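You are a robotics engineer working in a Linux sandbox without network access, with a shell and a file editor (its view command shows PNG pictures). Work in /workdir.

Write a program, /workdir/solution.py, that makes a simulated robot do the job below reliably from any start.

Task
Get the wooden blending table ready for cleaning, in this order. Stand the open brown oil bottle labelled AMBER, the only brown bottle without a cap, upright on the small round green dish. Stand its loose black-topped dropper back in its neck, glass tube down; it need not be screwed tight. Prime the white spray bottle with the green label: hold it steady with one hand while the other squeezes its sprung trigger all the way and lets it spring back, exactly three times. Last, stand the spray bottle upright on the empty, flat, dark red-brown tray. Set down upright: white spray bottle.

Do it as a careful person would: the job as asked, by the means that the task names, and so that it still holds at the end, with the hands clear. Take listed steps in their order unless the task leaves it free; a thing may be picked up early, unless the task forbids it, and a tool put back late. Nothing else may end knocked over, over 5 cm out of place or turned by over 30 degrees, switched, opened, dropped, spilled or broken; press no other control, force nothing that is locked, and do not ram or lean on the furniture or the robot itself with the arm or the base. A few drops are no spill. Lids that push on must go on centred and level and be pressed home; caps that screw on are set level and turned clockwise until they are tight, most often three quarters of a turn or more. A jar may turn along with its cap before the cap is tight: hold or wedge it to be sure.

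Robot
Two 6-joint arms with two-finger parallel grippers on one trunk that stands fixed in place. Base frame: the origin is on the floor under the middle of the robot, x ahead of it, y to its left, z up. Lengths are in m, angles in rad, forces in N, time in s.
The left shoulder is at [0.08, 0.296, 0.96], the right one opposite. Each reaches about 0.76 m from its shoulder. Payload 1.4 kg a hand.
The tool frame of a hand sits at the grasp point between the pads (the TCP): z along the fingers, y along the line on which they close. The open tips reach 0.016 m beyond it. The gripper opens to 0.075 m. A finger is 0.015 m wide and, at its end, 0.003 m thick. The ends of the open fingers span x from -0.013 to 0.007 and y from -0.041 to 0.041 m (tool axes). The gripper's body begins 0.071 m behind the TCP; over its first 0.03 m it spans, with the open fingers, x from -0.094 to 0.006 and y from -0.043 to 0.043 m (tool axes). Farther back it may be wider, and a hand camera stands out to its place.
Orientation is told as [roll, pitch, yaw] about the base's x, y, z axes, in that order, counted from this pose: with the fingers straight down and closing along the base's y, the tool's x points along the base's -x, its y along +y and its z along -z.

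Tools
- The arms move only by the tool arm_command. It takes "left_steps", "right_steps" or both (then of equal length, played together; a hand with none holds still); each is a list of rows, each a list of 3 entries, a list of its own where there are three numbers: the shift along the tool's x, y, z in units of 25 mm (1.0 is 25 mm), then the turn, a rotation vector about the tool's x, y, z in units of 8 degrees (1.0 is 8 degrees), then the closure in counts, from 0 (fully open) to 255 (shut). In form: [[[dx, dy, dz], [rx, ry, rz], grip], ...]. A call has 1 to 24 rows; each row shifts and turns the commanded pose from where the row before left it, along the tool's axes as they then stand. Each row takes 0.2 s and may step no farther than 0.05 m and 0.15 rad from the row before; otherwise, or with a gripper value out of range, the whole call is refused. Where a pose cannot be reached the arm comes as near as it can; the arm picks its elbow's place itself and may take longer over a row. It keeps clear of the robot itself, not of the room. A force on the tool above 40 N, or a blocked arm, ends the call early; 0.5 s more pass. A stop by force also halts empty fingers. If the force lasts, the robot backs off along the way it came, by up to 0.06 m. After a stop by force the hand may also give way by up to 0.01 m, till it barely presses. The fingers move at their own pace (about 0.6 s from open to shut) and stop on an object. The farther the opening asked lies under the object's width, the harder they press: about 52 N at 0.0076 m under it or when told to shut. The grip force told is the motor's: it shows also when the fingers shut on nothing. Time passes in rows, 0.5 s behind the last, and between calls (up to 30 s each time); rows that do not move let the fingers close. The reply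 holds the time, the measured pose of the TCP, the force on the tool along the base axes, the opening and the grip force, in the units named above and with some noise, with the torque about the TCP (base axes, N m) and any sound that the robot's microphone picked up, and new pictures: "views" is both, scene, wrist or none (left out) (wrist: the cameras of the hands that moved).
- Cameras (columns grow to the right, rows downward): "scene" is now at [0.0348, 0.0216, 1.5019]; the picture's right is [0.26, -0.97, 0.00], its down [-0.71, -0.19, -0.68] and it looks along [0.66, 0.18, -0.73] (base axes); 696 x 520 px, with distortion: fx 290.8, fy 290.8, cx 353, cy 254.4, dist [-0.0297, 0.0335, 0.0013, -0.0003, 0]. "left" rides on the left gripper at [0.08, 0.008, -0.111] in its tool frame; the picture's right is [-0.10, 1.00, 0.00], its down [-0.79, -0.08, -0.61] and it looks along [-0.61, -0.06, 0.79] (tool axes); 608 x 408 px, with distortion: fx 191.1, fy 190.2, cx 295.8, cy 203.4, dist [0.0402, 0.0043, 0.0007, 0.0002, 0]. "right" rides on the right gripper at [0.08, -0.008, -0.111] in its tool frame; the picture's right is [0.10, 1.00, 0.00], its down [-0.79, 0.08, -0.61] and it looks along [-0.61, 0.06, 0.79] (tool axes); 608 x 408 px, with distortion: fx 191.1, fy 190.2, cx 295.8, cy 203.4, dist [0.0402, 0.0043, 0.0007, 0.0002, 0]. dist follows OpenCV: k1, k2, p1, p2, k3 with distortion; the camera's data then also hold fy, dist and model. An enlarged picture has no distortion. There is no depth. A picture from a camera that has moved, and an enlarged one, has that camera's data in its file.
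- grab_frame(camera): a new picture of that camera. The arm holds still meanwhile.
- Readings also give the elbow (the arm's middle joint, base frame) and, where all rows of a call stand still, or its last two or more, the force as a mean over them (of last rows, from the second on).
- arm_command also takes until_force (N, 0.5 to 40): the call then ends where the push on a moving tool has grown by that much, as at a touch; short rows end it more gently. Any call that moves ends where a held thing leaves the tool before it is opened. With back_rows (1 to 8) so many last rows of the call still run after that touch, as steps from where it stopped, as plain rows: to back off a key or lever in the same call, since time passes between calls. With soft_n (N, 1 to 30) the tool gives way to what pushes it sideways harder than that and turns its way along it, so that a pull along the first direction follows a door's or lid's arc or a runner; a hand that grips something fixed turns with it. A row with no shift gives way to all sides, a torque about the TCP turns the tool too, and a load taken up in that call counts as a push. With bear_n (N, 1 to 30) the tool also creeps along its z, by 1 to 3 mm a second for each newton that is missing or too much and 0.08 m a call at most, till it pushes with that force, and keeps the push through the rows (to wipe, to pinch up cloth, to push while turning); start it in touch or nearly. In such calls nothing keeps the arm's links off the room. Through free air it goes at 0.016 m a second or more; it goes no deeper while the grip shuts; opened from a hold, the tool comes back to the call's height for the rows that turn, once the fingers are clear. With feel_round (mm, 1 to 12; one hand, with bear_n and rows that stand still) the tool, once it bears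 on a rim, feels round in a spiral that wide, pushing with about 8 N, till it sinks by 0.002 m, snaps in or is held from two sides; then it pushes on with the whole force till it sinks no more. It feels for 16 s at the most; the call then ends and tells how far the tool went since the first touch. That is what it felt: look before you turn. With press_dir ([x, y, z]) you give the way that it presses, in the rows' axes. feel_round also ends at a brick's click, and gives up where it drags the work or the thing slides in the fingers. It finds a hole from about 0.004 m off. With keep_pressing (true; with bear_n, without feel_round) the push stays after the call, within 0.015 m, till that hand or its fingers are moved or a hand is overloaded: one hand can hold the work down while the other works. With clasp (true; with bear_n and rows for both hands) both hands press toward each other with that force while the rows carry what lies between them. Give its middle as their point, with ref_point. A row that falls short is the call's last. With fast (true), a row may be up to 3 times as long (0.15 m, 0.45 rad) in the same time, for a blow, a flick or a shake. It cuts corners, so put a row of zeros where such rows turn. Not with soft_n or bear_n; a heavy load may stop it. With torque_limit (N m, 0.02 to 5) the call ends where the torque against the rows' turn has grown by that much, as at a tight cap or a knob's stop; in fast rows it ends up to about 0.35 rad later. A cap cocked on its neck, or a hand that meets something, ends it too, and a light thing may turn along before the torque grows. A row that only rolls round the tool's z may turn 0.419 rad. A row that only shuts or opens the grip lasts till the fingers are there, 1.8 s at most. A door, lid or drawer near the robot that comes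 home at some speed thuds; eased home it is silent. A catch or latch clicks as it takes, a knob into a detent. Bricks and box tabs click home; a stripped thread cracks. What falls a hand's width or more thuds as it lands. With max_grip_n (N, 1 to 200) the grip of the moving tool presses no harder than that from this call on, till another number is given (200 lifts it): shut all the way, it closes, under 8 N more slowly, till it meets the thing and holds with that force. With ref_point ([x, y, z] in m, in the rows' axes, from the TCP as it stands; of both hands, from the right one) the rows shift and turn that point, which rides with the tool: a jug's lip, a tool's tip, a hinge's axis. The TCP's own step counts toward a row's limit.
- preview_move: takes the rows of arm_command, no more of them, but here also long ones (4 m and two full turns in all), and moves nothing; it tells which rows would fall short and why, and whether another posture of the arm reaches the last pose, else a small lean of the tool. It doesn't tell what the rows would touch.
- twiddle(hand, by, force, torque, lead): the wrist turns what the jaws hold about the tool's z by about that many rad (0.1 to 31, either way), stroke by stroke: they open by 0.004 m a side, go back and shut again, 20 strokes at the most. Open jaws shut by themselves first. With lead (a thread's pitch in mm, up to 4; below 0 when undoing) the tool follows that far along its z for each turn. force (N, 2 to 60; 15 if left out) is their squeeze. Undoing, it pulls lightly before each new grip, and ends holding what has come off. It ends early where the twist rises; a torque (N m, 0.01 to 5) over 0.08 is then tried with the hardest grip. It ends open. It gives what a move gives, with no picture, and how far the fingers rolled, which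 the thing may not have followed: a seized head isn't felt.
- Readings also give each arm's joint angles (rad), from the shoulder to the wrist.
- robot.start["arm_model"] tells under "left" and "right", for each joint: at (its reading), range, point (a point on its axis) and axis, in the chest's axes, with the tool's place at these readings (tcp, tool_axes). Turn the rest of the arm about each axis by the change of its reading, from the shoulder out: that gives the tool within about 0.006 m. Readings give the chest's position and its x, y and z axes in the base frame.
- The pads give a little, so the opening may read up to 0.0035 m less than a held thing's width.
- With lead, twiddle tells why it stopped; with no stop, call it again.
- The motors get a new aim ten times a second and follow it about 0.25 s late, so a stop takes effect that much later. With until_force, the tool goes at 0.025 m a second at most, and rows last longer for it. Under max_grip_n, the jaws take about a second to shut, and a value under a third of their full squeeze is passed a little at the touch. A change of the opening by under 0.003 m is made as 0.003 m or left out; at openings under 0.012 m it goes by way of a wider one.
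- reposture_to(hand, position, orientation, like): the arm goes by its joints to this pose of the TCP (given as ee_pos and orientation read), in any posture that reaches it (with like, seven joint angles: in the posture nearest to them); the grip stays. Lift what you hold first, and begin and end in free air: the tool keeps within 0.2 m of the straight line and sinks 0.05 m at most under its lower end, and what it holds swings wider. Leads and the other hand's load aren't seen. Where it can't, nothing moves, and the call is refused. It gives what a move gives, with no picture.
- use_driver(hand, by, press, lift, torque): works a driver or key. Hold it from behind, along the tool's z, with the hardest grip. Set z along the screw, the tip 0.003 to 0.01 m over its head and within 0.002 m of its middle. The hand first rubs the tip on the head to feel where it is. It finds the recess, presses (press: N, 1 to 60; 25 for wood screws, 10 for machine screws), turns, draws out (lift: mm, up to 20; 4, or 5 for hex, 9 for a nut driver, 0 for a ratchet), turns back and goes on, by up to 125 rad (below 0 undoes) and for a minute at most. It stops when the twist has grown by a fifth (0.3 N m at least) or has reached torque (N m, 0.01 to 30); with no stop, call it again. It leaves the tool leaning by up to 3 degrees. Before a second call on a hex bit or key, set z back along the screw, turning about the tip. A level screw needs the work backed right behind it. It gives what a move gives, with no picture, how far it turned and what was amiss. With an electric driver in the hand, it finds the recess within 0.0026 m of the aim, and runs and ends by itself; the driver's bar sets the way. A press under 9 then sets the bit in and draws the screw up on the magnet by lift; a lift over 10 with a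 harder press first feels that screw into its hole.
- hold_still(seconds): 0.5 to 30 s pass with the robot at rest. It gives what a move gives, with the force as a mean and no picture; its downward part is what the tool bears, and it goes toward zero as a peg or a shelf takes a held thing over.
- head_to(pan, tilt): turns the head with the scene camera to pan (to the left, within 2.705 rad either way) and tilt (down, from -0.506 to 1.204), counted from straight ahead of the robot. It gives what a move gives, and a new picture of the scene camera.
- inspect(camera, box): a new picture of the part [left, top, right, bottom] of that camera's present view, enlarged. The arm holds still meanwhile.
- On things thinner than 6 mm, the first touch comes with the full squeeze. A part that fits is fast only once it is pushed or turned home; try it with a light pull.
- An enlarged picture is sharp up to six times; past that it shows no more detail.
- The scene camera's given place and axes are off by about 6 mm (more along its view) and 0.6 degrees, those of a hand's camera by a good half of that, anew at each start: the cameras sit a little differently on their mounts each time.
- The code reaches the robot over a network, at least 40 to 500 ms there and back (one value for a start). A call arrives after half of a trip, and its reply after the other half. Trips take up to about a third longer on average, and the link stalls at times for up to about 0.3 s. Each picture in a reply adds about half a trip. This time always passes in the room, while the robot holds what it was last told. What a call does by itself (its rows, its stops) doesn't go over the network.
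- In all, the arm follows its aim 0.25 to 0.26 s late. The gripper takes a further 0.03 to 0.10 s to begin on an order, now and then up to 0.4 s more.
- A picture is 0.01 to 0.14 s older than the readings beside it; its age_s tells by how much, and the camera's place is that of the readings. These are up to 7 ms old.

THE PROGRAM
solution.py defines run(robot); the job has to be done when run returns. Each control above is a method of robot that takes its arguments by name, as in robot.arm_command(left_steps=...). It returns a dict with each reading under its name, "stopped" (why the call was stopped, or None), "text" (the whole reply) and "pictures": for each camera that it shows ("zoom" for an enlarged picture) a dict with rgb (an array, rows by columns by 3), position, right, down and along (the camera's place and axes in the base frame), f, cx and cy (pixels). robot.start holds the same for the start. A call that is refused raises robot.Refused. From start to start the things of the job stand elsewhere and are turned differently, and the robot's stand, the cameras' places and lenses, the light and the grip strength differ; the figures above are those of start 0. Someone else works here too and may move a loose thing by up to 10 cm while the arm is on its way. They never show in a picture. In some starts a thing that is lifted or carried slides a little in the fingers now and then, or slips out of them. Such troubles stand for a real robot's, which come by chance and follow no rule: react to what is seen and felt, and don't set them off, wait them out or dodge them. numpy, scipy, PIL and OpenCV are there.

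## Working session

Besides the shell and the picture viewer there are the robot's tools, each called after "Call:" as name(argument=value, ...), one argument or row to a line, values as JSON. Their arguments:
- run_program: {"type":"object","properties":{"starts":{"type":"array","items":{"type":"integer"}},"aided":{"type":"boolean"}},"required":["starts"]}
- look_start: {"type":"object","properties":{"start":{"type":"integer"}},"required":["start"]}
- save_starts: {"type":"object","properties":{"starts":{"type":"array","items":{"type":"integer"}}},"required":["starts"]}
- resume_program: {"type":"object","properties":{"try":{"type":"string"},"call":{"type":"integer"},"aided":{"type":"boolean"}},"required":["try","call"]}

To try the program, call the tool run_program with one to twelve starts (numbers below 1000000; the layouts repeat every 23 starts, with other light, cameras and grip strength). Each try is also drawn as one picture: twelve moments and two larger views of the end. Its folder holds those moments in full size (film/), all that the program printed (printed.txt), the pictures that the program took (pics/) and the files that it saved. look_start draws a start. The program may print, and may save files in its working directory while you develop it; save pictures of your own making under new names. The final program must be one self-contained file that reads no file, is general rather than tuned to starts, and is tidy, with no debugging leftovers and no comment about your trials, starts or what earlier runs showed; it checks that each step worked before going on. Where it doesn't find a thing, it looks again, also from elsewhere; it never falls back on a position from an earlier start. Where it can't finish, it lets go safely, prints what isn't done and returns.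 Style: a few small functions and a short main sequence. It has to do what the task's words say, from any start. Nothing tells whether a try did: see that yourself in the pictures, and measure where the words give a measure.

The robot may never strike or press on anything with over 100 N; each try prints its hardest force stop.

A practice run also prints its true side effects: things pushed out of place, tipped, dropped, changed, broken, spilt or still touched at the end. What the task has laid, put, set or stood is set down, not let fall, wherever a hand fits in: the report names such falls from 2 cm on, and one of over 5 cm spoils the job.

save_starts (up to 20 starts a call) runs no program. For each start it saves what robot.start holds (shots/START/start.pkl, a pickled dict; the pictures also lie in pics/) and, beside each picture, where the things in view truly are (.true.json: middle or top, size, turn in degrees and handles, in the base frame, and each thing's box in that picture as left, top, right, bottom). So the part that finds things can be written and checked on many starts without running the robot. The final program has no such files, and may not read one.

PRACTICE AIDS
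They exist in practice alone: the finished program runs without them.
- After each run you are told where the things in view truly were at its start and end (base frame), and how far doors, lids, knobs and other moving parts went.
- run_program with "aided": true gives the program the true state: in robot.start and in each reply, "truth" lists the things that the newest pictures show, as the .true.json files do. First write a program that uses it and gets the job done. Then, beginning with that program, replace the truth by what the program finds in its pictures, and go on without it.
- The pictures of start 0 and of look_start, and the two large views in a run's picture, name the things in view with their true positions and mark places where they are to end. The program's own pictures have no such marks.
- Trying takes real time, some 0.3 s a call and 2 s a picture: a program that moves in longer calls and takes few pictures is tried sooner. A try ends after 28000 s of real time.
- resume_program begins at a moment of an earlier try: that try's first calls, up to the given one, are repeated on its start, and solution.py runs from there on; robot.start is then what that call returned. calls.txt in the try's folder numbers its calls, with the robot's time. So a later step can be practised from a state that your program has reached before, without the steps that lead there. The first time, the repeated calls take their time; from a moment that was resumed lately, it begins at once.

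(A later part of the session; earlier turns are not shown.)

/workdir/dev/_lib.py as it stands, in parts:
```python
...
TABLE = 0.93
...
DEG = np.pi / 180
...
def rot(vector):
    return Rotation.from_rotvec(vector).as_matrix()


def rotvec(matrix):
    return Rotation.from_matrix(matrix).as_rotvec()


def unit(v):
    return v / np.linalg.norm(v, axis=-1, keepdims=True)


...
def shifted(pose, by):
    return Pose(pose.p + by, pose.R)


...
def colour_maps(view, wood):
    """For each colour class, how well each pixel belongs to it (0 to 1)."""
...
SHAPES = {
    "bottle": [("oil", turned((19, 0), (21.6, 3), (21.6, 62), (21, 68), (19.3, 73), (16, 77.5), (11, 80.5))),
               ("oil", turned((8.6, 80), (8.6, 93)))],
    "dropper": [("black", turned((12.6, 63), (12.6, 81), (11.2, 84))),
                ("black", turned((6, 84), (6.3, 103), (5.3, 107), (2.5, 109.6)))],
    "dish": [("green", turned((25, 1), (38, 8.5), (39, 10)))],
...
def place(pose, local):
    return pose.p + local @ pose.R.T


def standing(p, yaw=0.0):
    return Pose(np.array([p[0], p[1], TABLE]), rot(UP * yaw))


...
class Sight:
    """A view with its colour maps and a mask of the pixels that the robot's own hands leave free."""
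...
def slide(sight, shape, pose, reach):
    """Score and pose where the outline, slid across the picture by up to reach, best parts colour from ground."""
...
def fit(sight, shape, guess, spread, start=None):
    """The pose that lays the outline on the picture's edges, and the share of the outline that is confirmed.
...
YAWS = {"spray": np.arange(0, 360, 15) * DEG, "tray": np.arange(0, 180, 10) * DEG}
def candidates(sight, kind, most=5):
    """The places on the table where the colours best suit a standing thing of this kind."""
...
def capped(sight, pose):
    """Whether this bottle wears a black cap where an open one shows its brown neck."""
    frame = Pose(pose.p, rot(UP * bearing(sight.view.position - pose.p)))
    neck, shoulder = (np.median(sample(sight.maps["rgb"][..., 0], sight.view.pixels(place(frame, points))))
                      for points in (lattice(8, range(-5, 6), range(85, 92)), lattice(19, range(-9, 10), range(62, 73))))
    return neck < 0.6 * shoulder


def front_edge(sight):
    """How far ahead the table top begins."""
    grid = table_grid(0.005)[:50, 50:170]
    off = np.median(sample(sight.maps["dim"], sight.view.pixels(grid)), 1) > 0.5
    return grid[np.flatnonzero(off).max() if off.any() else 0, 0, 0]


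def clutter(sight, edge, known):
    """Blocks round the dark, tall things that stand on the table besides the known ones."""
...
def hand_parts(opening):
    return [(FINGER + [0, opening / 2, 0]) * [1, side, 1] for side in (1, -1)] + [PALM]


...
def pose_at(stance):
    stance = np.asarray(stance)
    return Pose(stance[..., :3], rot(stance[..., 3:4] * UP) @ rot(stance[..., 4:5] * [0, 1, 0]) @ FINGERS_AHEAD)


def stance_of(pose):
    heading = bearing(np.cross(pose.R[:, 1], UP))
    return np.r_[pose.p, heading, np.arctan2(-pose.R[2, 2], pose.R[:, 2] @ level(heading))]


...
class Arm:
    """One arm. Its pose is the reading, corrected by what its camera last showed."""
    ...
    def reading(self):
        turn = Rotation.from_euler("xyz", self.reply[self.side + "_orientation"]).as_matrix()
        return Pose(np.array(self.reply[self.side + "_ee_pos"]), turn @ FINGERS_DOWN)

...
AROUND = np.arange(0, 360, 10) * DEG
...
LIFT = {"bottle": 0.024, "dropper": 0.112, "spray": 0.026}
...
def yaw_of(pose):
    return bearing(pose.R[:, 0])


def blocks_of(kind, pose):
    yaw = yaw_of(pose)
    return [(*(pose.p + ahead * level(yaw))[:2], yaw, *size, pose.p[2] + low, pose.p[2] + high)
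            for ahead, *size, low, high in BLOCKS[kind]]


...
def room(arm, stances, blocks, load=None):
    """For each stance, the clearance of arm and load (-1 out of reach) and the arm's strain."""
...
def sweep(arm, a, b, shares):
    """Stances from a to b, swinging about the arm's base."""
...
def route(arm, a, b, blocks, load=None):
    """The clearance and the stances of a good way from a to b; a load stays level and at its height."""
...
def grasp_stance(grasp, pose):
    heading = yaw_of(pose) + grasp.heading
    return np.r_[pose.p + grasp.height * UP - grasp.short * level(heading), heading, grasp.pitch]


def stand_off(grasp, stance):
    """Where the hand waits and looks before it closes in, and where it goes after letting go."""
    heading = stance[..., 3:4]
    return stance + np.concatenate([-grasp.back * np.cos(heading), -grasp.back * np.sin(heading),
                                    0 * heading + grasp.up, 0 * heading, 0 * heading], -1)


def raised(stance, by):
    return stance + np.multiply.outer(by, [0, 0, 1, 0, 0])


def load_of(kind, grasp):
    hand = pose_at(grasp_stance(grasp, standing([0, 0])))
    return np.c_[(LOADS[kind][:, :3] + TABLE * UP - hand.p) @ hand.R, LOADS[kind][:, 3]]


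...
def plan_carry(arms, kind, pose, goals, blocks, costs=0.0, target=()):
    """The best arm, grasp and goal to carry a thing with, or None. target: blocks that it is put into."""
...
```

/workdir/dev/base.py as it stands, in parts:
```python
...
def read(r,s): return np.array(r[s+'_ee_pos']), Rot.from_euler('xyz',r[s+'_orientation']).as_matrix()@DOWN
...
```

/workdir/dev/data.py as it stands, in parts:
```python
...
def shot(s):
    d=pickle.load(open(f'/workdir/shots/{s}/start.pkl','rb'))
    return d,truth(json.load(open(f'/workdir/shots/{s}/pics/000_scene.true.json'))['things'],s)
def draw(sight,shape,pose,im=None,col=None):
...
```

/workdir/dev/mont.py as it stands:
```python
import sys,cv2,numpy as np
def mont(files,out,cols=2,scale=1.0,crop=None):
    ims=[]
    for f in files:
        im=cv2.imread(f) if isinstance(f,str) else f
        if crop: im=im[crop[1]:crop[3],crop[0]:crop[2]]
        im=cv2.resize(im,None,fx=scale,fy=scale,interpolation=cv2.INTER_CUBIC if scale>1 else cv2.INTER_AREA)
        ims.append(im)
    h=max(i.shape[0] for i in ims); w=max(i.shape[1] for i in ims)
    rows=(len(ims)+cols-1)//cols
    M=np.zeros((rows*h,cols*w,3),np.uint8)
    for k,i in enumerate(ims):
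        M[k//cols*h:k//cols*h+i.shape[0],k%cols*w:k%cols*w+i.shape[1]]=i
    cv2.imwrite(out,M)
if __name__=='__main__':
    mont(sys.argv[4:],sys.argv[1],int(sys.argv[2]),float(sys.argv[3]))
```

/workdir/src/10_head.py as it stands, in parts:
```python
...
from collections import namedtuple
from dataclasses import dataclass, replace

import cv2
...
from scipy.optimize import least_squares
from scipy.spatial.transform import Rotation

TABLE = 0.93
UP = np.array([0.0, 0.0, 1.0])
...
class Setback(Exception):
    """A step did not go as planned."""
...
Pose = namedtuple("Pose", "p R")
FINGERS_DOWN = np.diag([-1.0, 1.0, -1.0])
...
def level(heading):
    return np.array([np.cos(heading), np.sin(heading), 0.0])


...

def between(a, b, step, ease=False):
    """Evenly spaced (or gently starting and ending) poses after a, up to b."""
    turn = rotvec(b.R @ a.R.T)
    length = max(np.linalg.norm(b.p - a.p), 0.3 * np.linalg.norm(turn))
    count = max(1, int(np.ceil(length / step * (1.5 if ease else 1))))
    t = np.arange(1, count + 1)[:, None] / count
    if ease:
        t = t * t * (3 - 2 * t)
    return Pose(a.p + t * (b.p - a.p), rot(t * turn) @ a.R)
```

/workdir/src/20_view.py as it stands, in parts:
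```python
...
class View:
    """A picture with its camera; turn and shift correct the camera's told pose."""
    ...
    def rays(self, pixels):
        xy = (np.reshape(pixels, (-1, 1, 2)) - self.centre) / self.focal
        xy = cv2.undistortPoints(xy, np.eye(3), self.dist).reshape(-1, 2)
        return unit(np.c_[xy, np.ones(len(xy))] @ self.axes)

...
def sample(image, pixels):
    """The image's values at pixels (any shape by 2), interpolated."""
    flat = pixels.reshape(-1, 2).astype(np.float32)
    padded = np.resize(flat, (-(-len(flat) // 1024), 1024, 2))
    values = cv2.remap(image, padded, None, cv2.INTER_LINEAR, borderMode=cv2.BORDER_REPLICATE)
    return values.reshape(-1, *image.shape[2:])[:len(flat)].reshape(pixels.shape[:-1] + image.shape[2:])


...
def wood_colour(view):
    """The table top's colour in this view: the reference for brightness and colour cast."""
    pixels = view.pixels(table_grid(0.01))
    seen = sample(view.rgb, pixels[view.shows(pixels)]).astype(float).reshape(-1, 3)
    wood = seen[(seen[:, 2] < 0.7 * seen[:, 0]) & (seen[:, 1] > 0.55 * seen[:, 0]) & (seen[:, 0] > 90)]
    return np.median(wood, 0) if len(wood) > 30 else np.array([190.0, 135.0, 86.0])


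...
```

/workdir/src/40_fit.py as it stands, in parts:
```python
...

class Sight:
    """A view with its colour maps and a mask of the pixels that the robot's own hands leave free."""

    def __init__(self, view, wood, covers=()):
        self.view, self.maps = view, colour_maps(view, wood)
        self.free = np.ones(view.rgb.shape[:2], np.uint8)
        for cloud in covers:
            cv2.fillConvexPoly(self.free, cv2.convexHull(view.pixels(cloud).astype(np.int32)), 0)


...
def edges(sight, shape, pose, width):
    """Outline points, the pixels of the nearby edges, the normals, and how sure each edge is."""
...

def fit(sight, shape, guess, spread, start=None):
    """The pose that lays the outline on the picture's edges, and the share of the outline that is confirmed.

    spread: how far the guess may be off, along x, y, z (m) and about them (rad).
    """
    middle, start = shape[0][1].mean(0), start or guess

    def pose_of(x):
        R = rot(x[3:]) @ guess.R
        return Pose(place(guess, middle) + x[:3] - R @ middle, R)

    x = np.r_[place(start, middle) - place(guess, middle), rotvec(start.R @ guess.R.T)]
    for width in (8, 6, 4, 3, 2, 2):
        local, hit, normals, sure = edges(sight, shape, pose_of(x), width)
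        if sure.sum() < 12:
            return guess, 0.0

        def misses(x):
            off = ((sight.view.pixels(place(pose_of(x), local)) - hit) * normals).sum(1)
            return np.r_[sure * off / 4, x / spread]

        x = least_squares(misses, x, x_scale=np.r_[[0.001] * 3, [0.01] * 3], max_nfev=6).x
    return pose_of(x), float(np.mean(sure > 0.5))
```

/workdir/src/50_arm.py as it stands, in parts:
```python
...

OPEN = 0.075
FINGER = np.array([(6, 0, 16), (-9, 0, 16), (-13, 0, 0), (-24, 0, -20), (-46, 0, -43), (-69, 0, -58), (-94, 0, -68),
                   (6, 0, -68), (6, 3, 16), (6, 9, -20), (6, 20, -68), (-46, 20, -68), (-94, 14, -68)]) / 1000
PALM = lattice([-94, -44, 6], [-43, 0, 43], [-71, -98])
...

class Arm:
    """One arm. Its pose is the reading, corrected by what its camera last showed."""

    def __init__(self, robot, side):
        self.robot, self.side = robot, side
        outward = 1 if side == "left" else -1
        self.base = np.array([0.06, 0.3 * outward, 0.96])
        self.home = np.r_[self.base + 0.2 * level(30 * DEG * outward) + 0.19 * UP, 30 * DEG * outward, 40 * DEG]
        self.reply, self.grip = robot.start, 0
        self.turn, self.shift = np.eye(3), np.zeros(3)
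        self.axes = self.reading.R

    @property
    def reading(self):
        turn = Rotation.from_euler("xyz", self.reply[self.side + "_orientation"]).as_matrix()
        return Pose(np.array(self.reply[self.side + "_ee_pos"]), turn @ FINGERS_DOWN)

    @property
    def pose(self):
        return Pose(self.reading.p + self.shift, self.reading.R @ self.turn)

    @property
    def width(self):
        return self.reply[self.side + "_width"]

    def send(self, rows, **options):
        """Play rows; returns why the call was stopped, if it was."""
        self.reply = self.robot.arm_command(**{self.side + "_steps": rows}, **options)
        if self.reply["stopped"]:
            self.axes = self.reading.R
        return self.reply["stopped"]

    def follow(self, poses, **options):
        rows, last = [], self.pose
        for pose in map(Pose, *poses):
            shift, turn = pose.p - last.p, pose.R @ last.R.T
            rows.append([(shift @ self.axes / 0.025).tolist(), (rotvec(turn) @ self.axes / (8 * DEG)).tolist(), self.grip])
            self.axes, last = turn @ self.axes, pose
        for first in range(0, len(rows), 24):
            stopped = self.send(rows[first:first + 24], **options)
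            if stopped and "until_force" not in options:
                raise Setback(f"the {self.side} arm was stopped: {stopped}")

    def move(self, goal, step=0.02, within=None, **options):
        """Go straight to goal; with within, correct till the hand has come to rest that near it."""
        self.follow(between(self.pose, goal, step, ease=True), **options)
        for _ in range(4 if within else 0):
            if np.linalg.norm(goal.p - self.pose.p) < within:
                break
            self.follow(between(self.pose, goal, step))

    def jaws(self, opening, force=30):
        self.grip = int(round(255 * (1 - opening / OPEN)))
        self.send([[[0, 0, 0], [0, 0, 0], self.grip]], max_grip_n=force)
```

View /workdir/start0/pics/000_scene.png

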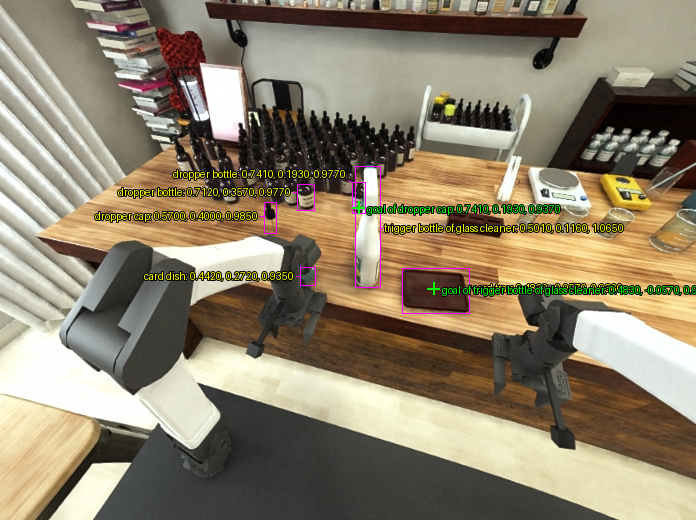

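```bash
cd /workdir && cat >> src/20_view.py <<'EOF'


def squaring(view, free):
    """The turn of the view that makes the room's straight edges upright and square."""
    grey = (255 * (cv2.cvtColor(view.rgb, cv2.COLOR_RGB2GRAY) / 255) ** 0.7).astype(np.uint8)
    ends = cv2.createLineSegmentDetector().detect(grey)[0].reshape(-1, 2, 2)
    length = np.linalg.norm(ends[:, 0] - ends[:, 1], axis=1)
    keep = (length > 12) & (sample(free, ends.mean(1)) > 0)
    a, b = view.rays(ends[keep, 0]), view.rays(ends[keep, 1])
    middle, normal, weight = unit(a + b), unit(np.cross(a, b)), np.sqrt(length[keep].clip(None, 80) / 20)

    def slants(x):
        return normal @ rot(x).T / np.sqrt((1 - (middle @ rot(x).T) ** 2).clip(0.05)) / DEG

    x = np.zeros(3)
    for scale in (5, 3, 2, 1.3, 1, 0.7):
        nearest = np.arange(len(normal)), np.abs(slants(x)).argmin(1)
        trust = weight / (1 + (slants(x)[nearest] / scale) ** 2)
        x = least_squares(lambda x: np.r_[trust * slants(x)[nearest], x / (4 * DEG)], x).x
    return rot(x)
EOF
cat > dev/t4.py <<'EOF'
from data import *
L=pickle.load(open('/workdir/runs/006_start11/log.pkl','rb'))
d,T=shot(11); ims=[]
class R: pass
for e in L:
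    print(e['name'],e['cam'],e['zoom'] is not None)
    if e['cam']=='scene' or e['name'] not in ('drop','amber','spray','head'): continue
    r=R(); r.start=e['r']; arm=Arm(r,e['cam']); v=View(e['full'])
    S=Sight(v,wood_colour(v),[place(arm.reading,p) for p in hand_parts(arm.width)])
    turn=squaring(v,S.free); wood=wood_colour(v)
    lever=(turn-np.eye(3))@(v.position-arm.reading.p+.22*arm.reading.R[:,2])
    print('  turn',rotvec(turn)/DEG,'wood',wood,'lever',lever*1000)
    k={'drop':'dropper','amber':'amber','spray':'spray','head':'spray'}[e['name']]; kind={'amber':'bottle'}.get(k,k)
    g=standing(*T[k])
    for P in (e['full'],e['zoom']):
        S=Sight(View(P,turn,lever),wood)
        sc,st=slide(S,SHAPES[kind],g,.03)
        p,q=fit(S,SHAPES[kind],g,np.array([.02,.02,.01,.005,.005,.2 if k=='spray' else .001]),st)
        print('  ',k,round(sc,2),round(q,2),(p.p-g.p)*1000,rotvec(p.R@g.R.T)/DEG)
        ims.append(draw(S,SHAPES[kind],p))
mont(ims,'/workdir/view/a.png',2,.9)
EOF
python dev/t4.py
```

```text
spray_s scene True
drop left True
  turn [ 0.754 -2.145 -1.182] wood [206. 151. 103.] lever [5.029 0.847 1.673]
   dropper 0.42 0.61 [17.959 -2.359 -8.106] [-0.026  0.007 -0.   ]
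   dropper 0.41 0.72 [14.041 -2.749 -7.408] [-0.015  0.02   0.   ]
drop_s scene True
amber left True
  turn [ 0.593 -2.563 -1.115] wood [248.  188.  125.5] lever [5.694 0.489 1.904]
   amber 0.31 0.44 [ 9.887 -0.969 -1.537] [ 0.011 -0.006  0.   ]
   amber 0.28 0.31 [7.512 0.233 1.643] [-0.002  0.008 -0.   ]
amber_s scene True
spray right True
  turn [ 0.298 -0.054  0.904] wood [193. 141.  91.] lever [0.1   1.325 0.046]
   spray 0.42 0.6 [ 1.893 -1.03   1.165] [ 0.14  -0.024 -3.894]
   spray 0.43 0.62 [-4.281 -2.05  -2.46 ] [ 0.149  0.107 -7.95 ]
head right True
  turn [ 0.113 -0.313  0.632] wood [213. 152.  96.] lever [0.68 0.73 0.24]
   spray 0.53 0.77 [-0.593 -4.793  0.496] [ 0.035  0.06  -3.371]
   spray 0.34 0.47 [ 2.75  -4.002  0.262] [ 0.144  0.048 -9.286]
hand right True
hand_s scene True
```

View /workdir/view/a.png

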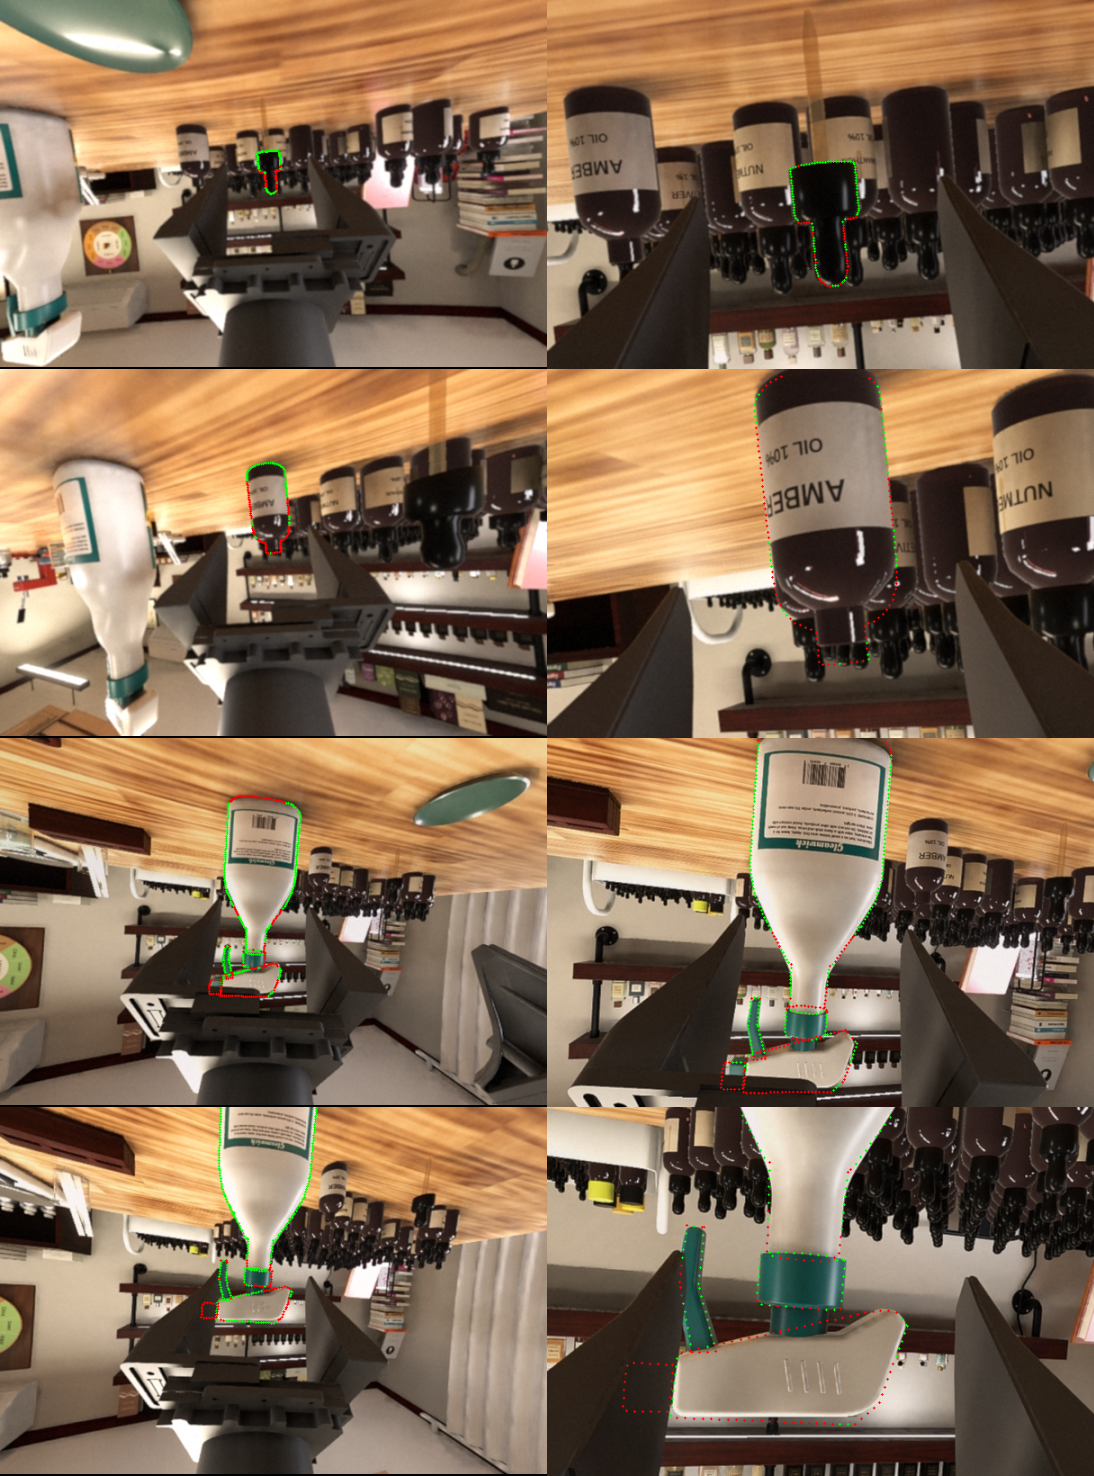

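```bash
cd /workdir && python - <<'EOF'
import re
p='src/10_head.py'; s=open(p).read()
s=s.replace("from dataclasses import dataclass, replace\n","")
s=s.replace('''def between(a, b, step, ease=False):
    """Evenly spaced (or gently starting and ending) poses after a, up to b."""
    turn = rotvec(b.R @ a.R.T)
    length = max(np.linalg.norm(b.p - a.p), 0.3 * np.linalg.norm(turn))
    count = max(1, int(np.ceil(length / step * (1.5 if ease else 1))))
    t = np.arange(1, count + 1)[:, None] / count
    if ease:
        t = t * t * (3 - 2 * t)
    return Pose(a.p + t * (b.p - a.p), rot(t * turn) @ a.R)
''','''def within(frame, pose):
    """The pose as seen from frame."""
    return Pose((pose.p - frame.p) @ frame.R, frame.R.T @ pose.R)


def riding(frame, local):
    """The pose of what lies at local within frame."""
    return Pose(frame.p + frame.R @ local.p, frame.R @ local.R)


def apart(a, b):
    """The distance of two poses as seen from above."""
    return np.linalg.norm((a.p - b.p)[:2])


def lean(pose):
    return np.arccos(pose.R[2, 2].clip(-1, 1))


def paced(way, step):
    """Poses along a way of poses, at most step apart, that start and end gently."""
    turns = Rotation.from_matrix([pose.R for pose in way])
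    points = np.array([pose.p for pose in way])
    lengths = np.maximum(np.linalg.norm(np.diff(points, axis=0), axis=1), 0.3 * (turns[1:] * turns[:-1].inv()).magnitude())
    marks = np.r_[0, np.cumsum(lengths + 1e-9)]
    t = np.linspace(0, 1, int(np.ceil(1.5 * marks[-1] / step)) + 1)[1:]
    at = marks[-1] * (t * t * (3 - 2 * t)).clip(0, 1)
    return list(map(Pose, np.stack([np.interp(at, marks, x) for x in points.T], 1), Slerp(marks, turns)(at).as_matrix()))
''')
s=s.replace("import Rotation\n","import Rotation, Slerp\n")
open(p,'w').write(s)

p='src/50_arm.py'; s=open(p).read()
i=s.index("class Arm:")
s=s[:i]+'''class Arm:
    """One arm. Its pose is the reading, corrected by what the cameras last showed."""

    def __init__(self, robot, side):
        self.robot, self.side = robot, side
        outward = 1 if side == "left" else -1
        self.base = np.array([0.06, 0.3 * outward, 0.96])
        self.home = np.r_[self.base + 0.2 * level(30 * DEG * outward) + 0.19 * UP, 30 * DEG * outward, 40 * DEG]
        self.reply, self.grip = robot.start, 0
        self.turn, self.shift = np.eye(3), np.zeros(3)
        self.axes = self.reading.R

    @property
    def reading(self):
        turn = Rotation.from_euler("xyz", self.reply[self.side + "_orientation"]).as_matrix()
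        return Pose(np.array(self.reply[self.side + "_ee_pos"]), turn @ FINGERS_DOWN)

    @property
    def pose(self):
        p, R = self.reading
        return Pose(p + self.shift + R @ (self.turn @ PIVOT - PIVOT), R @ self.turn)

    @property
    def width(self):
        return self.reply[self.side + "_width"]

    def send(self, rows, **options):
        self.reply = self.robot.arm_command(**{self.side + "_steps": rows}, **options)
        if self.reply["stopped"]:
            self.axes = self.reading.R
            raise Setback(f"the {self.side} arm was stopped: {self.reply['stopped']}")

    def follow(self, way, step):
        rows, last = [], self.pose
        for pose in paced([last] + way, step):
            shift, turn = pose.p - last.p, pose.R @ last.R.T
            rows.append([(shift @ self.axes / 0.025).tolist(), (rotvec(turn) @ self.axes / (8 * DEG)).tolist(), self.grip])
            self.axes, last = turn @ self.axes, pose
        for first in range(0, len(rows), 24):
            self.send(rows[first:first + 24])

    def move(self, goal, step=0.015, near=None):
        """Go straight to goal; with near, correct till the hand has come to rest that near it."""
        self.follow([goal], step)
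        for _ in range(4 if near else 0):
            if np.linalg.norm(goal.p - self.pose.p) > near:
                self.follow([goal], step)

    def jaws(self, opening, force=30):
        self.grip = int(round(255 * (1 - opening / OPEN)))
        self.send([[[0, 0, 0], [0, 0, 0], self.grip]], max_grip_n=force)
'''
s=s.replace("OPEN = 0.075\n","OPEN = 0.075\nPIVOT = np.array([0, 0, 0.22])  # from where a hand's unread tilt begins to its TCP\n")
open(p,'w').write(s)

p='src/40_fit.py'; s=open(p).read()
i=s.index("def fit(")
s=s[:i]+'''def fit(sights, shape, guess, spread, start=None):
    """The pose that lays the outline on the pictures' edges, and the share of the outline that is confirmed.

    spread: how far the guess may be off, along x, y, z (m) and about them (rad).
    """
    middle, start = shape[0][1].mean(0), start or guess

    def pose_of(x):
        R = rot(x[3:]) @ guess.R
        return Pose(place(guess, middle) + x[:3] - R @ middle, R)

    def misses(x):
        pose = pose_of(x)
        off = [sure * ((sight.view.pixels(place(pose, local)) - hit) * normals).sum(1) / 4
               for sight, (local, hit, normals, sure) in zip(sights, found)]
        return np.hstack(off + [x / spread])

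    x = np.r_[place(start, middle) - place(guess, middle), rotvec(start.R @ guess.R.T)]
    for width in (8, 6, 4, 3, 2, 2):
        found = [edges(sight, shape, pose_of(x), width) for sight in sights]
        sureness = np.hstack([edge[3] for edge in found])
        if sureness.sum() < 12:
            return guess, 0.0
        x = least_squares(misses, x, x_scale=np.r_[[0.001] * 3, [0.01] * 3], max_nfev=6).x
    return pose_of(x), float(np.mean(sureness > 0.5))
'''
open(p,'w').write(s)
EOF
cat > src/65_bench.py <<'EOF'


# ---------------------------------------------------------------- cameras and what they have shown

class Camera:
    """The scene camera, or the camera of an arm, whose pose it corrects."""

    def __init__(self, robot, arms, arm=None):
        self.robot, self.arms, self.arm = robot, arms, arm
        self.name = arm.side if arm else "scene"
        self.woods = []

    def look(self, picture=None):
        """Take a picture and square it with the room."""
        self.picture = picture or self.robot.grab_frame(camera=self.name)["pictures"][self.name]
        told = View(self.picture)
        self.woods.append(wood_colour(told))
        hands = [place(self.arm.reading, part) for part in hand_parts(self.arm.width)] if self.arm else []
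        self.turn = squaring(told, uncovered(told, hands))
        if self.arm:
            self.arm.turn = self.arm.reading.R.T @ self.turn @ self.arm.reading.R
        return self.sight(self.picture)

    def view(self, picture):
        if not self.arm:
            return View(picture, self.turn)
        mount = picture["position"] - self.arm.reading.p
        return View(picture, self.turn, self.arm.pose.p + self.turn @ mount - picture["position"])

    def sight(self, picture, covers=()):
        hands = [place(arm.pose, part) for arm in ([self.arm] if self.arm else self.arms) for part in hand_parts(arm.width)]
        return Sight(self.view(picture), np.median(self.woods, 0), hands + list(covers))

    def zoom(self, points, margin):
        """An enlarged picture of these points and a margin round them."""
        view = self.view(self.picture)
        pixels = view.pixels(np.vstack([points + margin * side * axis for axis in view.axes[:2] for side in (1, -1)]))
        low, high = pixels.min(0).clip(0, view.size), pixels.max(0).clip(0, view.size)
        half = max(((high - low) / view.size).max(), 1 / 6) * view.size / 2
        middle = ((low + high) / 2).clip(half, view.size - half)
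        return self.robot.inspect(camera=self.name, box=[int(v) for v in np.r_[middle - half, middle + half]])["pictures"]["zoom"]


def cloud_of(kind, pose):
    return place(pose, np.vstack([cloud for _, cloud in SHAPES[kind]]))


def spread_of(across, up, tilt=0.001, yaw=0.001):
    return np.array([across, across, up, tilt, tilt, yaw])


def locate(sight, kind, guess, reach, up=0.0003, yaws=(0,)):
    """Pose and quality of an upright thing within reach of guess, trying it at these turns."""
    starts = [slide(sight, SHAPES[kind], Pose(guess.p, rot(UP * yaw) @ guess.R), reach) for yaw in yaws]
    found = []
    for _, start in sorted(starts, key=lambda s: -s[0])[:4]:
        spread = spread_of(reach, up, yaw=0.2 if kind in YAWS else 0.001)
        pose, quality = fit([sight], SHAPES[kind], Pose(guess.p, start.R), spread, start)
        found.append((pose, (quality + slide(sight, SHAPES[kind], pose, 0.002)[0]) / 2))
    return max(found, key=lambda f: f[1])


class Bench:
    """The robot and what it knows of the table."""

    def __init__(self, robot):
        self.robot = robot
        self.arms = [Arm(robot, side) for side in ("left", "right")]
        self.scene = Camera(robot, self.arms)
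        self.cameras = {arm: Camera(robot, self.arms, arm) for arm in self.arms}
        self.things, self.clutter, self.edge = {}, [], 0.0

    def blocks(self, *without):
        return self.clutter + [b for kind, pose in self.things.items() if kind not in without for b in blocks_of(kind, pose)]

    def find(self, camera, sight, kind):
        """Where this camera shows the thing, or None."""
        last = [self.things[kind]] if kind in self.things else []
        for guess in last + [standing(spot) for spot in candidates(sight, kind)]:
            close = camera.sight(camera.zoom(cloud_of(kind, guess), 0.04))
            pose, quality = locate(close, kind, guess, 0.035, yaws=YAWS.get(kind, [0]))
            if quality > 0.5 and not (kind == "bottle" and capped(close, pose)):
                return pose
        return None

    def survey(self, kinds):
        sight = self.scene.look(self.robot.head_to(pan=0.05, tilt=0.8)["pictures"]["scene"])
        self.edge = front_edge(sight)
        for kind in kinds:
            pose = self.find(self.scene, sight, kind)
            self.things.pop(kind, None)
            if pose:
                self.things[kind] = pose
        self.clutter = clutter(sight, self.edge, self.things)
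EOF
python - <<'EOF'
p='/workdir/src/40_fit.py'; s=open(p).read()
s=s.replace('''class Sight:
    """A view with its colour maps and a mask of the pixels that the robot's own hands leave free."""

    def __init__(self, view, wood, covers=()):
        self.view, self.maps = view, colour_maps(view, wood)
        self.free = np.ones(view.rgb.shape[:2], np.uint8)
        for cloud in covers:
            cv2.fillConvexPoly(self.free, cv2.convexHull(view.pixels(cloud).astype(np.int32)), 0)
''','''def uncovered(view, covers):
    """The mask of the pixels that these convex clouds leave free."""
    free = np.ones(view.rgb.shape[:2], np.uint8)
    for cloud in covers:
        cv2.fillConvexPoly(free, cv2.convexHull(view.pixels(cloud).astype(np.int32)), 0)
    return free


class Sight:
    """A view with its colour maps and the mask of its free pixels."""

    def __init__(self, view, wood, covers=()):
        self.view, self.maps, self.free = view, colour_maps(view, wood), uncovered(view, covers)
''')
open(p,'w').write(s)
EOF
cat > dev/hook.py <<'EOF'


# ================= DEV HOOK
import pickle, time as _time
np.set_printoptions(precision=3, suppress=True, linewidth=170)
LOG = []; TRUTH = {}; _KEY = {'dropper bottle':'bottle','card dish':'dish','dropper cap':'dropper','trigger bottle of glass cleaner':'spray','card tray':'tray'}
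_HALF = dict(bottle=.0465, dish=.005, dropper=.055, spray=.135, tray=.006)
class Spy:
    def __init__(s, robot): s.robot = robot; s.start = robot.start; s.Refused = robot.Refused; s.n = 0; s.t = 0; s.note(robot.start)
    def note(s, r):
        s.t = r.get('time_s', s.t); seen = set()
        if r.get('pictures'):
            for t in r.get('truth', []) or []:
                k = _KEY.get(t['name'])
                if t['name'] == 'spray bottle trigger': TRUTH['trigger'] = t
                if not k or k in seen: continue
                c = np.array(t['centre'])
                if k in ('bottle','dropper'):
                    crowd = CROWD.setdefault(k, [])
                    if any(np.linalg.norm(c-q) < .002 for q in crowd): continue
                    if s.n == 0 and k in TRUTH: crowd.append(c); continue
                    if k == 'dropper' and k not in TRUTH and c[2] > 1.0: crowd.append(c); continue
                    if s.n > 0: seen.add(k)
                TRUTH[k] = dict(t, at=s.n)
            for P in r['pictures'].values(): P['call'] = s.n
    def __getattr__(s, name):
        def call(**k):
            r = getattr(s.robot, name)(**k); s.n += 1; s.note(r)
            if name == 'arm_command':
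                side = 'left' if 'left_steps' in k else 'right'
                LOG.append(dict(what='cmd', n=s.n, side=side, rows=k.get(side+'_steps'), r={a:b for a,b in r.items() if a not in ('pictures','truth','text')}))
                if r['stopped'] or 'sound' in r['text'].lower() or 'thud' in r['text'].lower(): print(f'  #{s.n} TEXT', [l for l in r['text'].split('\n') if 'sound' in l.lower() or 'stop' in l.lower() or 'thud' in l.lower()], r['stopped'])
            return r
        return call
CROWD = {}
def true_foot(k):
    return np.array(TRUTH[k]['centre']) - _HALF[k]*UP if k in TRUTH else np.full(3, np.nan)
def say(*a): print(f'#{SPY.n} t{SPY.t:.0f}', *a, flush=True)
_vinit = View.__init__
def _v(self, picture, turn=np.eye(3), shift=np.zeros(3)):
    _vinit(self, picture, turn, shift); self.args = (picture, turn, shift)
View.__init__ = _v
_sinit = Sight.__init__
def _s(self, view, wood, covers=()):
    _sinit(self, view, wood, covers); self.args = (view.args, wood, list(covers))
Sight.__init__ = _s
def _plain(p): return None if p is None else (p.p, p.R)
_locate = locate; _fit = fit; _DEPTH = [0]
def _kind(shape): return next((k for k, v in SHAPES.items() if v is shape), '?')
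def locate(sight, kind, guess, reach, **k):
    _DEPTH[0] += 1; pose, q = _locate(sight, kind, guess, reach, **k); _DEPTH[0] -= 1
    LOG.append(dict(what='locate', n=SPY.n, sights=[sight.args], kind=kind, guess=_plain(guess), reach=reach, k=k, pose=_plain(pose), q=q, truth=dict(TRUTH)))
    say(f'  locate {kind} q{q:.2f} -guess', ((pose.p-guess.p)*1000).round(1), '-true', ((pose.p-true_foot(kind))*1000).round(1), f'yaw {yaw_of(pose)/DEG:.0f}/{(TRUTH[kind]["yaw"]%360-180) if kind in TRUTH else 999:.0f}' if kind in YAWS else '')
    return pose, q
def fit(sights, shape, guess, spread, start=None):
    pose, q = _fit(sights, shape, guess, spread, start)
    if not _DEPTH[0]:
        kind = _kind(shape)
        LOG.append(dict(what='fit', n=SPY.n, sights=[s.args for s in sights], kind=kind, guess=_plain(guess), spread=spread, start=_plain(start), pose=_plain(pose), q=q, truth=dict(TRUTH)))
        say(f'  fit {kind} q{q:.2f} -guess', ((pose.p-guess.p)*1000).round(1), '-true', ((pose.p-true_foot(kind))*1000).round(1), f'lean {lean(pose)/DEG:.1f}/{TRUTH.get(kind,{}).get("tilt")}')
    return pose, q
_run = run
def run(robot):
    global SPY
    SPY = Spy(robot)
    try: _run(SPY)
    finally: pickle.dump(LOG, open('log.pkl', 'wb'))
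EOF
cat > dev/build.sh <<'EOF'
#!/bin/bash
# build.sh [extra files]: solution.py = src + extras
cd /workdir; cat src/*.py "$@" > solution.py; python -m py_compile solution.py && wc -l solution.py
EOF
chmod +x dev/build.sh
python - <<'EOF'
import json,pickle
L=pickle.load(open('/workdir/runs/007_start0/log.pkl','rb'))
for t in L['truth']: print(t)
EOF
cat runs/007_start0/calls.txt | cut -c1-200 | head -20
```

```text
{'name': 'dropper bottle', 'centre': [0.741, 0.193, 0.977], 'size': [0.046, 0.046, 0.093], 'yaw': -72.0, 'tilt': 0, 'foot_top_z': [0.93, 1.023]}
{'name': 'card dish', 'centre': [0.442, 0.272, 0.935], 'size': [0.08, 0.076, 0.01], 'yaw': -78.0, 'tilt': 0, 'foot_top_z': [0.93, 0.94]}
{'name': 'dropper cap', 'centre': [0.57, 0.4, 0.985], 'size': [0.028, 0.028, 0.11], 'yaw': -90.0, 'tilt': 0, 'foot_top_z': [0.93, 1.04]}
{'name': 'trigger bottle of glass cleaner', 'centre': [0.501, 0.116, 1.065], 'size': [0.111, 0.058, 0.27], 'yaw': -165.0, 'tilt': 0, 'foot_top_z': [0.93, 1.2]}
{'name': 'card tray', 'centre': [0.483, -0.057, 0.936], 'size': [0.15, 0.11, 0.012], 'yaw': 99.0, 'tilt': 0, 'foot_top_z': [0.93, 0.942]}
1 4.5 s arm_command
2 9.4 s arm_command
3 10.9 s head_to
4 11.5 s inspect
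5 12.1 s inspect
6 12.6 s inspect
7 13.2 s inspect
8 13.8 s inspect
9 16.5 s arm_command
10 19.4 s arm_command
```

```bash
cd /workdir && python - <<'EOF'
p='dev/hook.py'; s=open(p).read()
i=s.index("    def note(s, r):"); j=s.index("    def __getattr__")
s=s[:i]+'''    def note(s, r):
        s.t = r.get('time_s', s.t)
        if r.get('pictures'):
            new = {}
            for t in r.get('truth', []) or []:
                k = 'trigger' if t['name'] == 'spray bottle trigger' else _KEY.get(t['name'])
                if k: new.setdefault(k, []).append(t)
            TRUTH.update(new)
            for P in r['pictures'].values(): P['call'] = s.n
'''+s[j:]
s=s.replace('''CROWD = {}
def true_foot(k):
    return np.array(TRUTH[k]['centre']) - _HALF[k]*UP if k in TRUTH else np.full(3, np.nan)
''','''def true_of(k, p):
    return min(TRUTH.get(k) or [dict(centre=[np.nan]*3, yaw=0, tilt=0)], key=lambda t: np.linalg.norm(np.array(t['centre'])-p))
def off(k, pose):
    t = true_of(k, pose.p)
    return f"-true {((place(pose, _HALF[k]*UP)-t['centre'])*1000).round(1)} lean {lean(pose)/DEG:.1f}/{t['tilt']}" + (f" yaw {yaw_of(pose)/DEG:.0f}/{t['yaw']%360-180:.0f}" if k in YAWS else '')
''')
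import re
s=re.sub(r"    say\(f'  locate.*\n","    say(f'  locate {kind} q{q:.2f} -guess', ((pose.p-guess.p)*1000).round(1), off(kind, pose))\n",s)
s=re.sub(r"        say\(f'  fit.*\n","        say(f'  fit {kind} q{q:.2f} -guess', ((pose.p-guess.p)*1000).round(1), off(kind, pose))\n",s)
open(p,'w').write(s)
EOF
cat > src/70_moves.py <<'EOF'


# ---------------------------------------------------------------- handling

def travel(arm, goal, blocks, load=None):
    """Go round the blocks to a stance."""
    clear, stances = route(arm, stance_of(arm.pose), goal, blocks, load)
    if clear < 0.002:
        raise Setback(f"the {arm.side} arm has no clear way")
    way = np.vstack([sweep(arm, a, b, np.linspace(0, 1, 20)[1:]) for a, b in zip(stances, stances[1:])])
    arm.follow(list(map(Pose, *pose_at(way))), 0.04 if load is None else 0.02)


def leave_start(arm):
    arm.follow([pose_at([0.22, arm.pose.p[1], 1.12, 0, 50 * DEG]), pose_at(arm.home)], 0.04)


def sight_in(bench, arm, kind, reach):
    """Correct the arm's pose by where its camera shows a thing of the table."""
    camera, known = bench.cameras[arm], bench.things[kind]
    camera.look()
    close = camera.sight(camera.zoom(cloud_of(kind, known), reach))
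    seen, quality = locate(close, kind, known, reach, up=0.008)
    if quality < 0.25:
        raise Setback(f"the {kind} is no longer where it was")
    arm.shift += known.p - seen.p
    bench.things[kind] = Pose(known.p, seen.R)
EOF
cat > dev/e4.py <<'EOF'


def seen_held(bench, arm, kind, held):
    camera = bench.cameras[arm]; camera.look()
    guess = riding(arm.pose, held)
    close = camera.sight(camera.zoom(cloud_of(kind, guess), 0.02))
    pose, q = fit([close], SHAPES[kind], guess, spread_of(.004, .004, .05))
    return within(arm.pose, pose)

def take(bench, carry):
    arm, kind, grasp = carry[:3]
    arm.jaws(grasp.opening)
    travel(arm, stand_off(grasp, grasp_stance(grasp, bench.things[kind])), bench.blocks())
    sight_in(bench, arm, kind, 0.03)
    say('turn', rotvec(arm.turn)/DEG, 'shift', arm.shift*1000)
    st = grasp_stance(grasp, bench.things[kind])
    arm.move(pose_at(stand_off(grasp, st)))
    arm.move(pose_at(st), near=.002)
    sight_in(bench, arm, kind, 0.012)
    say('turn', rotvec(arm.turn)/DEG, 'shift', arm.shift*1000)
    arm.move(pose_at(grasp_stance(grasp, bench.things[kind])), near=.002)
    say('off', (arm.pose.p-st[:3])*1000, rotvec(arm.pose.R@pose_at(st).R.T)/DEG)
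    arm.jaws(0, grasp.force)
    say('width', arm.width, arm.reply[arm.side+'_gripper_force'], 'moved', (arm.pose.p-st[:3])*1000)
    held = seen_held(bench, arm, kind, within(arm.pose, bench.things[kind]))
    arm.move(shifted(arm.pose, LIFT[kind]*UP), near=.003)
    return seen_held(bench, arm, kind, held)

def snap(bench, name, pts):
    bench.scene.look()
    LOG.append(dict(what='snap', name=name, n=SPY.n, sights=[bench.scene.sight(bench.scene.zoom(pts, .03)).args], truth=dict(TRUTH)))

def over(bench, carry, held, target, gap):
    arm, kind, grasp, goal = carry
    put = grasp_stance(grasp, goal)
    travel(arm, raised(put, LIFT[kind] + TABLE - goal.p[2]), bench.blocks(kind, target), load_of(kind, grasp))
    for i in range(2):
        sight_in(bench, arm, target, .025 if i == 0 else .008)
        held = seen_held(bench, arm, kind, held)
        now = riding(arm.pose, held)
        want = Pose(goal.p + gap*UP, rot(np.cross(now.R[:, 2], UP)) @ now.R)
        arm.move(riding(want, within(now, arm.pose)), near=.0015)
        say('hover off', (riding(arm.pose, held).p-want.p)*1000)
    snap(bench, kind, np.vstack([cloud_of(kind, want), cloud_of(target, bench.things[target])]))
    say('true rel', (np.array(true_of(kind, want.p)['centre'])-true_of(target, want.p)['centre'])*1000)
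    return held

def descend(bench, carry, depth, step=.003):
    arm = carry.arm; z0 = arm.pose.p.copy()
    for i in range(int(depth/step)):
        arm.move(shifted(arm.pose, -step*UP))
        say(f'  cmd {-(i+1)*step*1000:.0f}', ((arm.pose.p-z0)*1000).round(1), arm.reply[arm.side+'_force'])
        if (i+1)*step + (arm.pose.p-z0)[2] > .009: break

def run(robot):
    bench = Bench(robot)
    for arm in bench.arms: leave_start(arm)
    bench.survey(list(SHAPES))
    say('edge', bench.edge, len(bench.clutter), list(bench.things))
    T = bench.things
    on = lambda z: [Pose(T['dish'].p+z*UP, rot(UP*y)) for y in AROUND]
    c = plan_carry(bench.arms, 'bottle', T['bottle'], on(.003), bench.blocks('bottle'))
    say(c.arm.side, c.grasp)
    held = take(bench, c)
    held = over(bench, c, held, 'dish', .015)
    descend(bench, c, .036)
    c.arm.jaws(OPEN)
    c.arm.move(pose_at(stand_off(c.grasp, stance_of(c.arm.pose))))
    T['bottle'] = c.goal
    travel(c.arm, c.arm.home, bench.blocks())
    bench.survey(['bottle', 'dropper'])
    say('RESUME HERE')
    on = lambda z: [Pose(T['bottle'].p+z*UP, rot(UP*y)) for y in AROUND]
    c = plan_carry(bench.arms, 'dropper', T['dropper'], on(.019), bench.blocks('bottle', 'dropper'), target=blocks_of('bottle', T['bottle']))
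    say(c.arm.side, c.grasp)
    held = take(bench, c)
    held = over(bench, c, held, 'bottle', .08)
    descend(bench, c, .104, .004)
    snap(bench, 'in', cloud_of('bottle', T['bottle']))
    say('true', true_of('dropper', c.goal.p), true_of('bottle', c.goal.p))
    c.arm.jaws(OPEN)
    c.arm.move(pose_at(stand_off(c.grasp, stance_of(c.arm.pose))))
    snap(bench, 'end', cloud_of('bottle', T['bottle']))
    say('true', true_of('dropper', c.goal.p), true_of('bottle', c.goal.p))
EOF
dev/build.sh dev/e4.py dev/hook.py
```

```text
943 solution.py
```

Call:
run_program(
  starts=[11],
  aided=true,
)

```text
start 11: the program crashed; ended at 56 s after 61 calls; force stops 0; side effects: oil amber tipped; picture: runs/008_start11/film.png
truly, at the start (base frame, m): dropper bottle middle [0.644, 0.179, 0.977], turned -80.0 degrees; card dish middle [0.455, 0.234, 0.935], turned -131.0 degrees; dropper cap middle [0.57, 0.3, 0.985], turned -90.0 degrees; trigger bottle of glass cleaner middle [0.562, 0.023, 1.065], turned 103.0 degrees; spray bottle trigger middle [0.57, -0.013, 1.155], turned to -0.0 degrees (shut 0.0, open 20.0); card tray middle [0.473, -0.235, 0.936], turned 3.0 degrees; dropper bottle middle [0.712, 0.257, 0.977], turned -43.0 degrees; dropper bottle middle [0.718, 0.306, 0.977], turned -133.0 degrees; dropper bottle middle [0.718, 0.359, 0.977], turned 72.0 degrees; dropper bottle middle [0.677, 0.501, 0.977], turned -126.0 degrees; dropper cap middle [0.712, 0.257, 1.004], turned -43.0 degrees; dropper cap middle [0.718, 0.306, 1.004], turned -133.0 degrees; dropper cap middle [0.718, 0.359, 1.004], turned 72.0 degrees; dropper cap middle [0.677, 0.501, 1.004], turned -126.0 degrees
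truly, at the end (base frame, m): dropper bottle middle [0.407, 0.247, 0.957], turned -110.0 degrees; card dish middle [0.455, 0.234, 0.935], turned -131.0 degrees; dropper cap middle [0.57, 0.3, 0.985], turned -90.0 degrees; trigger bottle of glass cleaner middle [0.562, 0.023, 1.065], turned 103.0 degrees; spray bottle trigger middle [0.57, -0.013, 1.155], turned to -0.0 degrees (shut 0.0, open 20.0); card tray middle [0.473, -0.235, 0.936], turned 3.0 degrees
truly, parts that move: spray bottle trigger turns from 0 (shut) to 20 (open) degrees: -0 at the start, -0 to -0 on the way, -0 at the end
 -guess [ 0.   2.7 -0.4] -true [-4.2  2.  -0.9] lean 0.0/0
#20 t23 turn [ 0.689 -2.132  0.934] shift [-3.328  0.449 -5.136]
#21 t24 off [ 0.451 -0.616  0.603] [ 0.207  0.214 -0.087]
#22 t28 width 0.0439 16.0 moved [-0.148  0.818 -0.784]
#24 t28   fit bottle q0.55 -guess [-3.1 -3.1  1.3] -true [-7.7 -0.1  0.9] lean 2.8/0
#28 t31   fit bottle q0.53 -guess [ 1.2  2.2 -0.1] -true [-8.   0.9  0.6] lean 2.7/0
#31 t36   locate dish q0.65 -guess [ 17.8   0.9 -10.2] -true [ 13.6  -0.2 -10.1] lean 0.0/0
#33 t36   fit bottle q0.42 -guess [ 4.3 -0.3 -1.9] -true [-20.8   2.3   7.9] lean 3.3/2
#35 t38 hover off [ 0.614 -0.105  0.909]
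#37 t38   locate dish q0.45 -guess [ 0.7 -1.3  0.1] -true [-3.5 -2.4  0.1] lean 0.0/0
#39 t38   fit bottle q0.32 -guess [-2.  -0.4  2.9] -true [-24.4   1.5  10.8] lean 0.8/2
#44 t43 hover off [ 4.229 -1.154  3.177]
#46 t43 true rel [23. -4. 52.]
#47 t44   cmd -3 [ 1.5 -0.2 -0.2] [2.8, -0.3, 4.6]
#48 t45   cmd -6 [ 1.3 -0.7 -0.1] [3.0, -0.3, 2.8]
#49 t46   cmd -9 [ 3.1 -0.3 -0.3] [2.6, -1.1, 6.0]
#50 t47   cmd -12 [ 4.2 -0.8 -0.7] [2.2, -0.4, 5.2]
#55 t54   locate bottle q0.21 -guess [-44.1  -3.7  -0. ] -true [ -0.3 -17.8  22.5] lean 0.0/111
#56 t54   locate bottle q0.38 -guess [ -8.2 -10.9   0. ] -true [272.8 310.1  19.5] lean 0.0/111
#57 t54   locate bottle q0.50 -guess [-5.1  0.   0. ] -true [267.9 253.   19.5] lean 0.0/111
#58 t54   locate bottle q0.47 -guess [-6.7 -1.3  0. ] -true [362.3 243.7  19.5] lean 0.0/111
#59 t54   locate bottle q0.43 -guess [-3.9 -8.3  0. ] -true [301.1   8.7  19.5] lean 0.0/111
#60 t54   locate bottle q0.16 -guess [-38.1 -48.4  -0. ] -true [-13.1 364.6  19.5] lean 0.0/111
#61 t54   locate dropper q0.79 -guess [0.6 0.8 0. ] -true [-3.6 -0.5  0.1] lean 0.0/0
#61 t54 RESUME HERE
Traceback (most recent call last):
  File "solution.py", line 942, in run
    try: _run(SPY)
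         ~~~~^^^^^
  File "solution.py", line 871, in run
    c = plan_carry(bench.arms, 'dropper', T['dropper'], on(.019), bench.blocks('bottle', 'dropper'), target=blocks_of('bottle', T['bottle']))
                                                        ~~^^^^^^
  File "solution.py", line 870, in <lambda>
    on = lambda z: [Pose(T['bottle'].p+z*UP, rot(UP*y)) for y in AROUND]
                         ~^^^^^^^^^^
KeyError: 'bottle'
```

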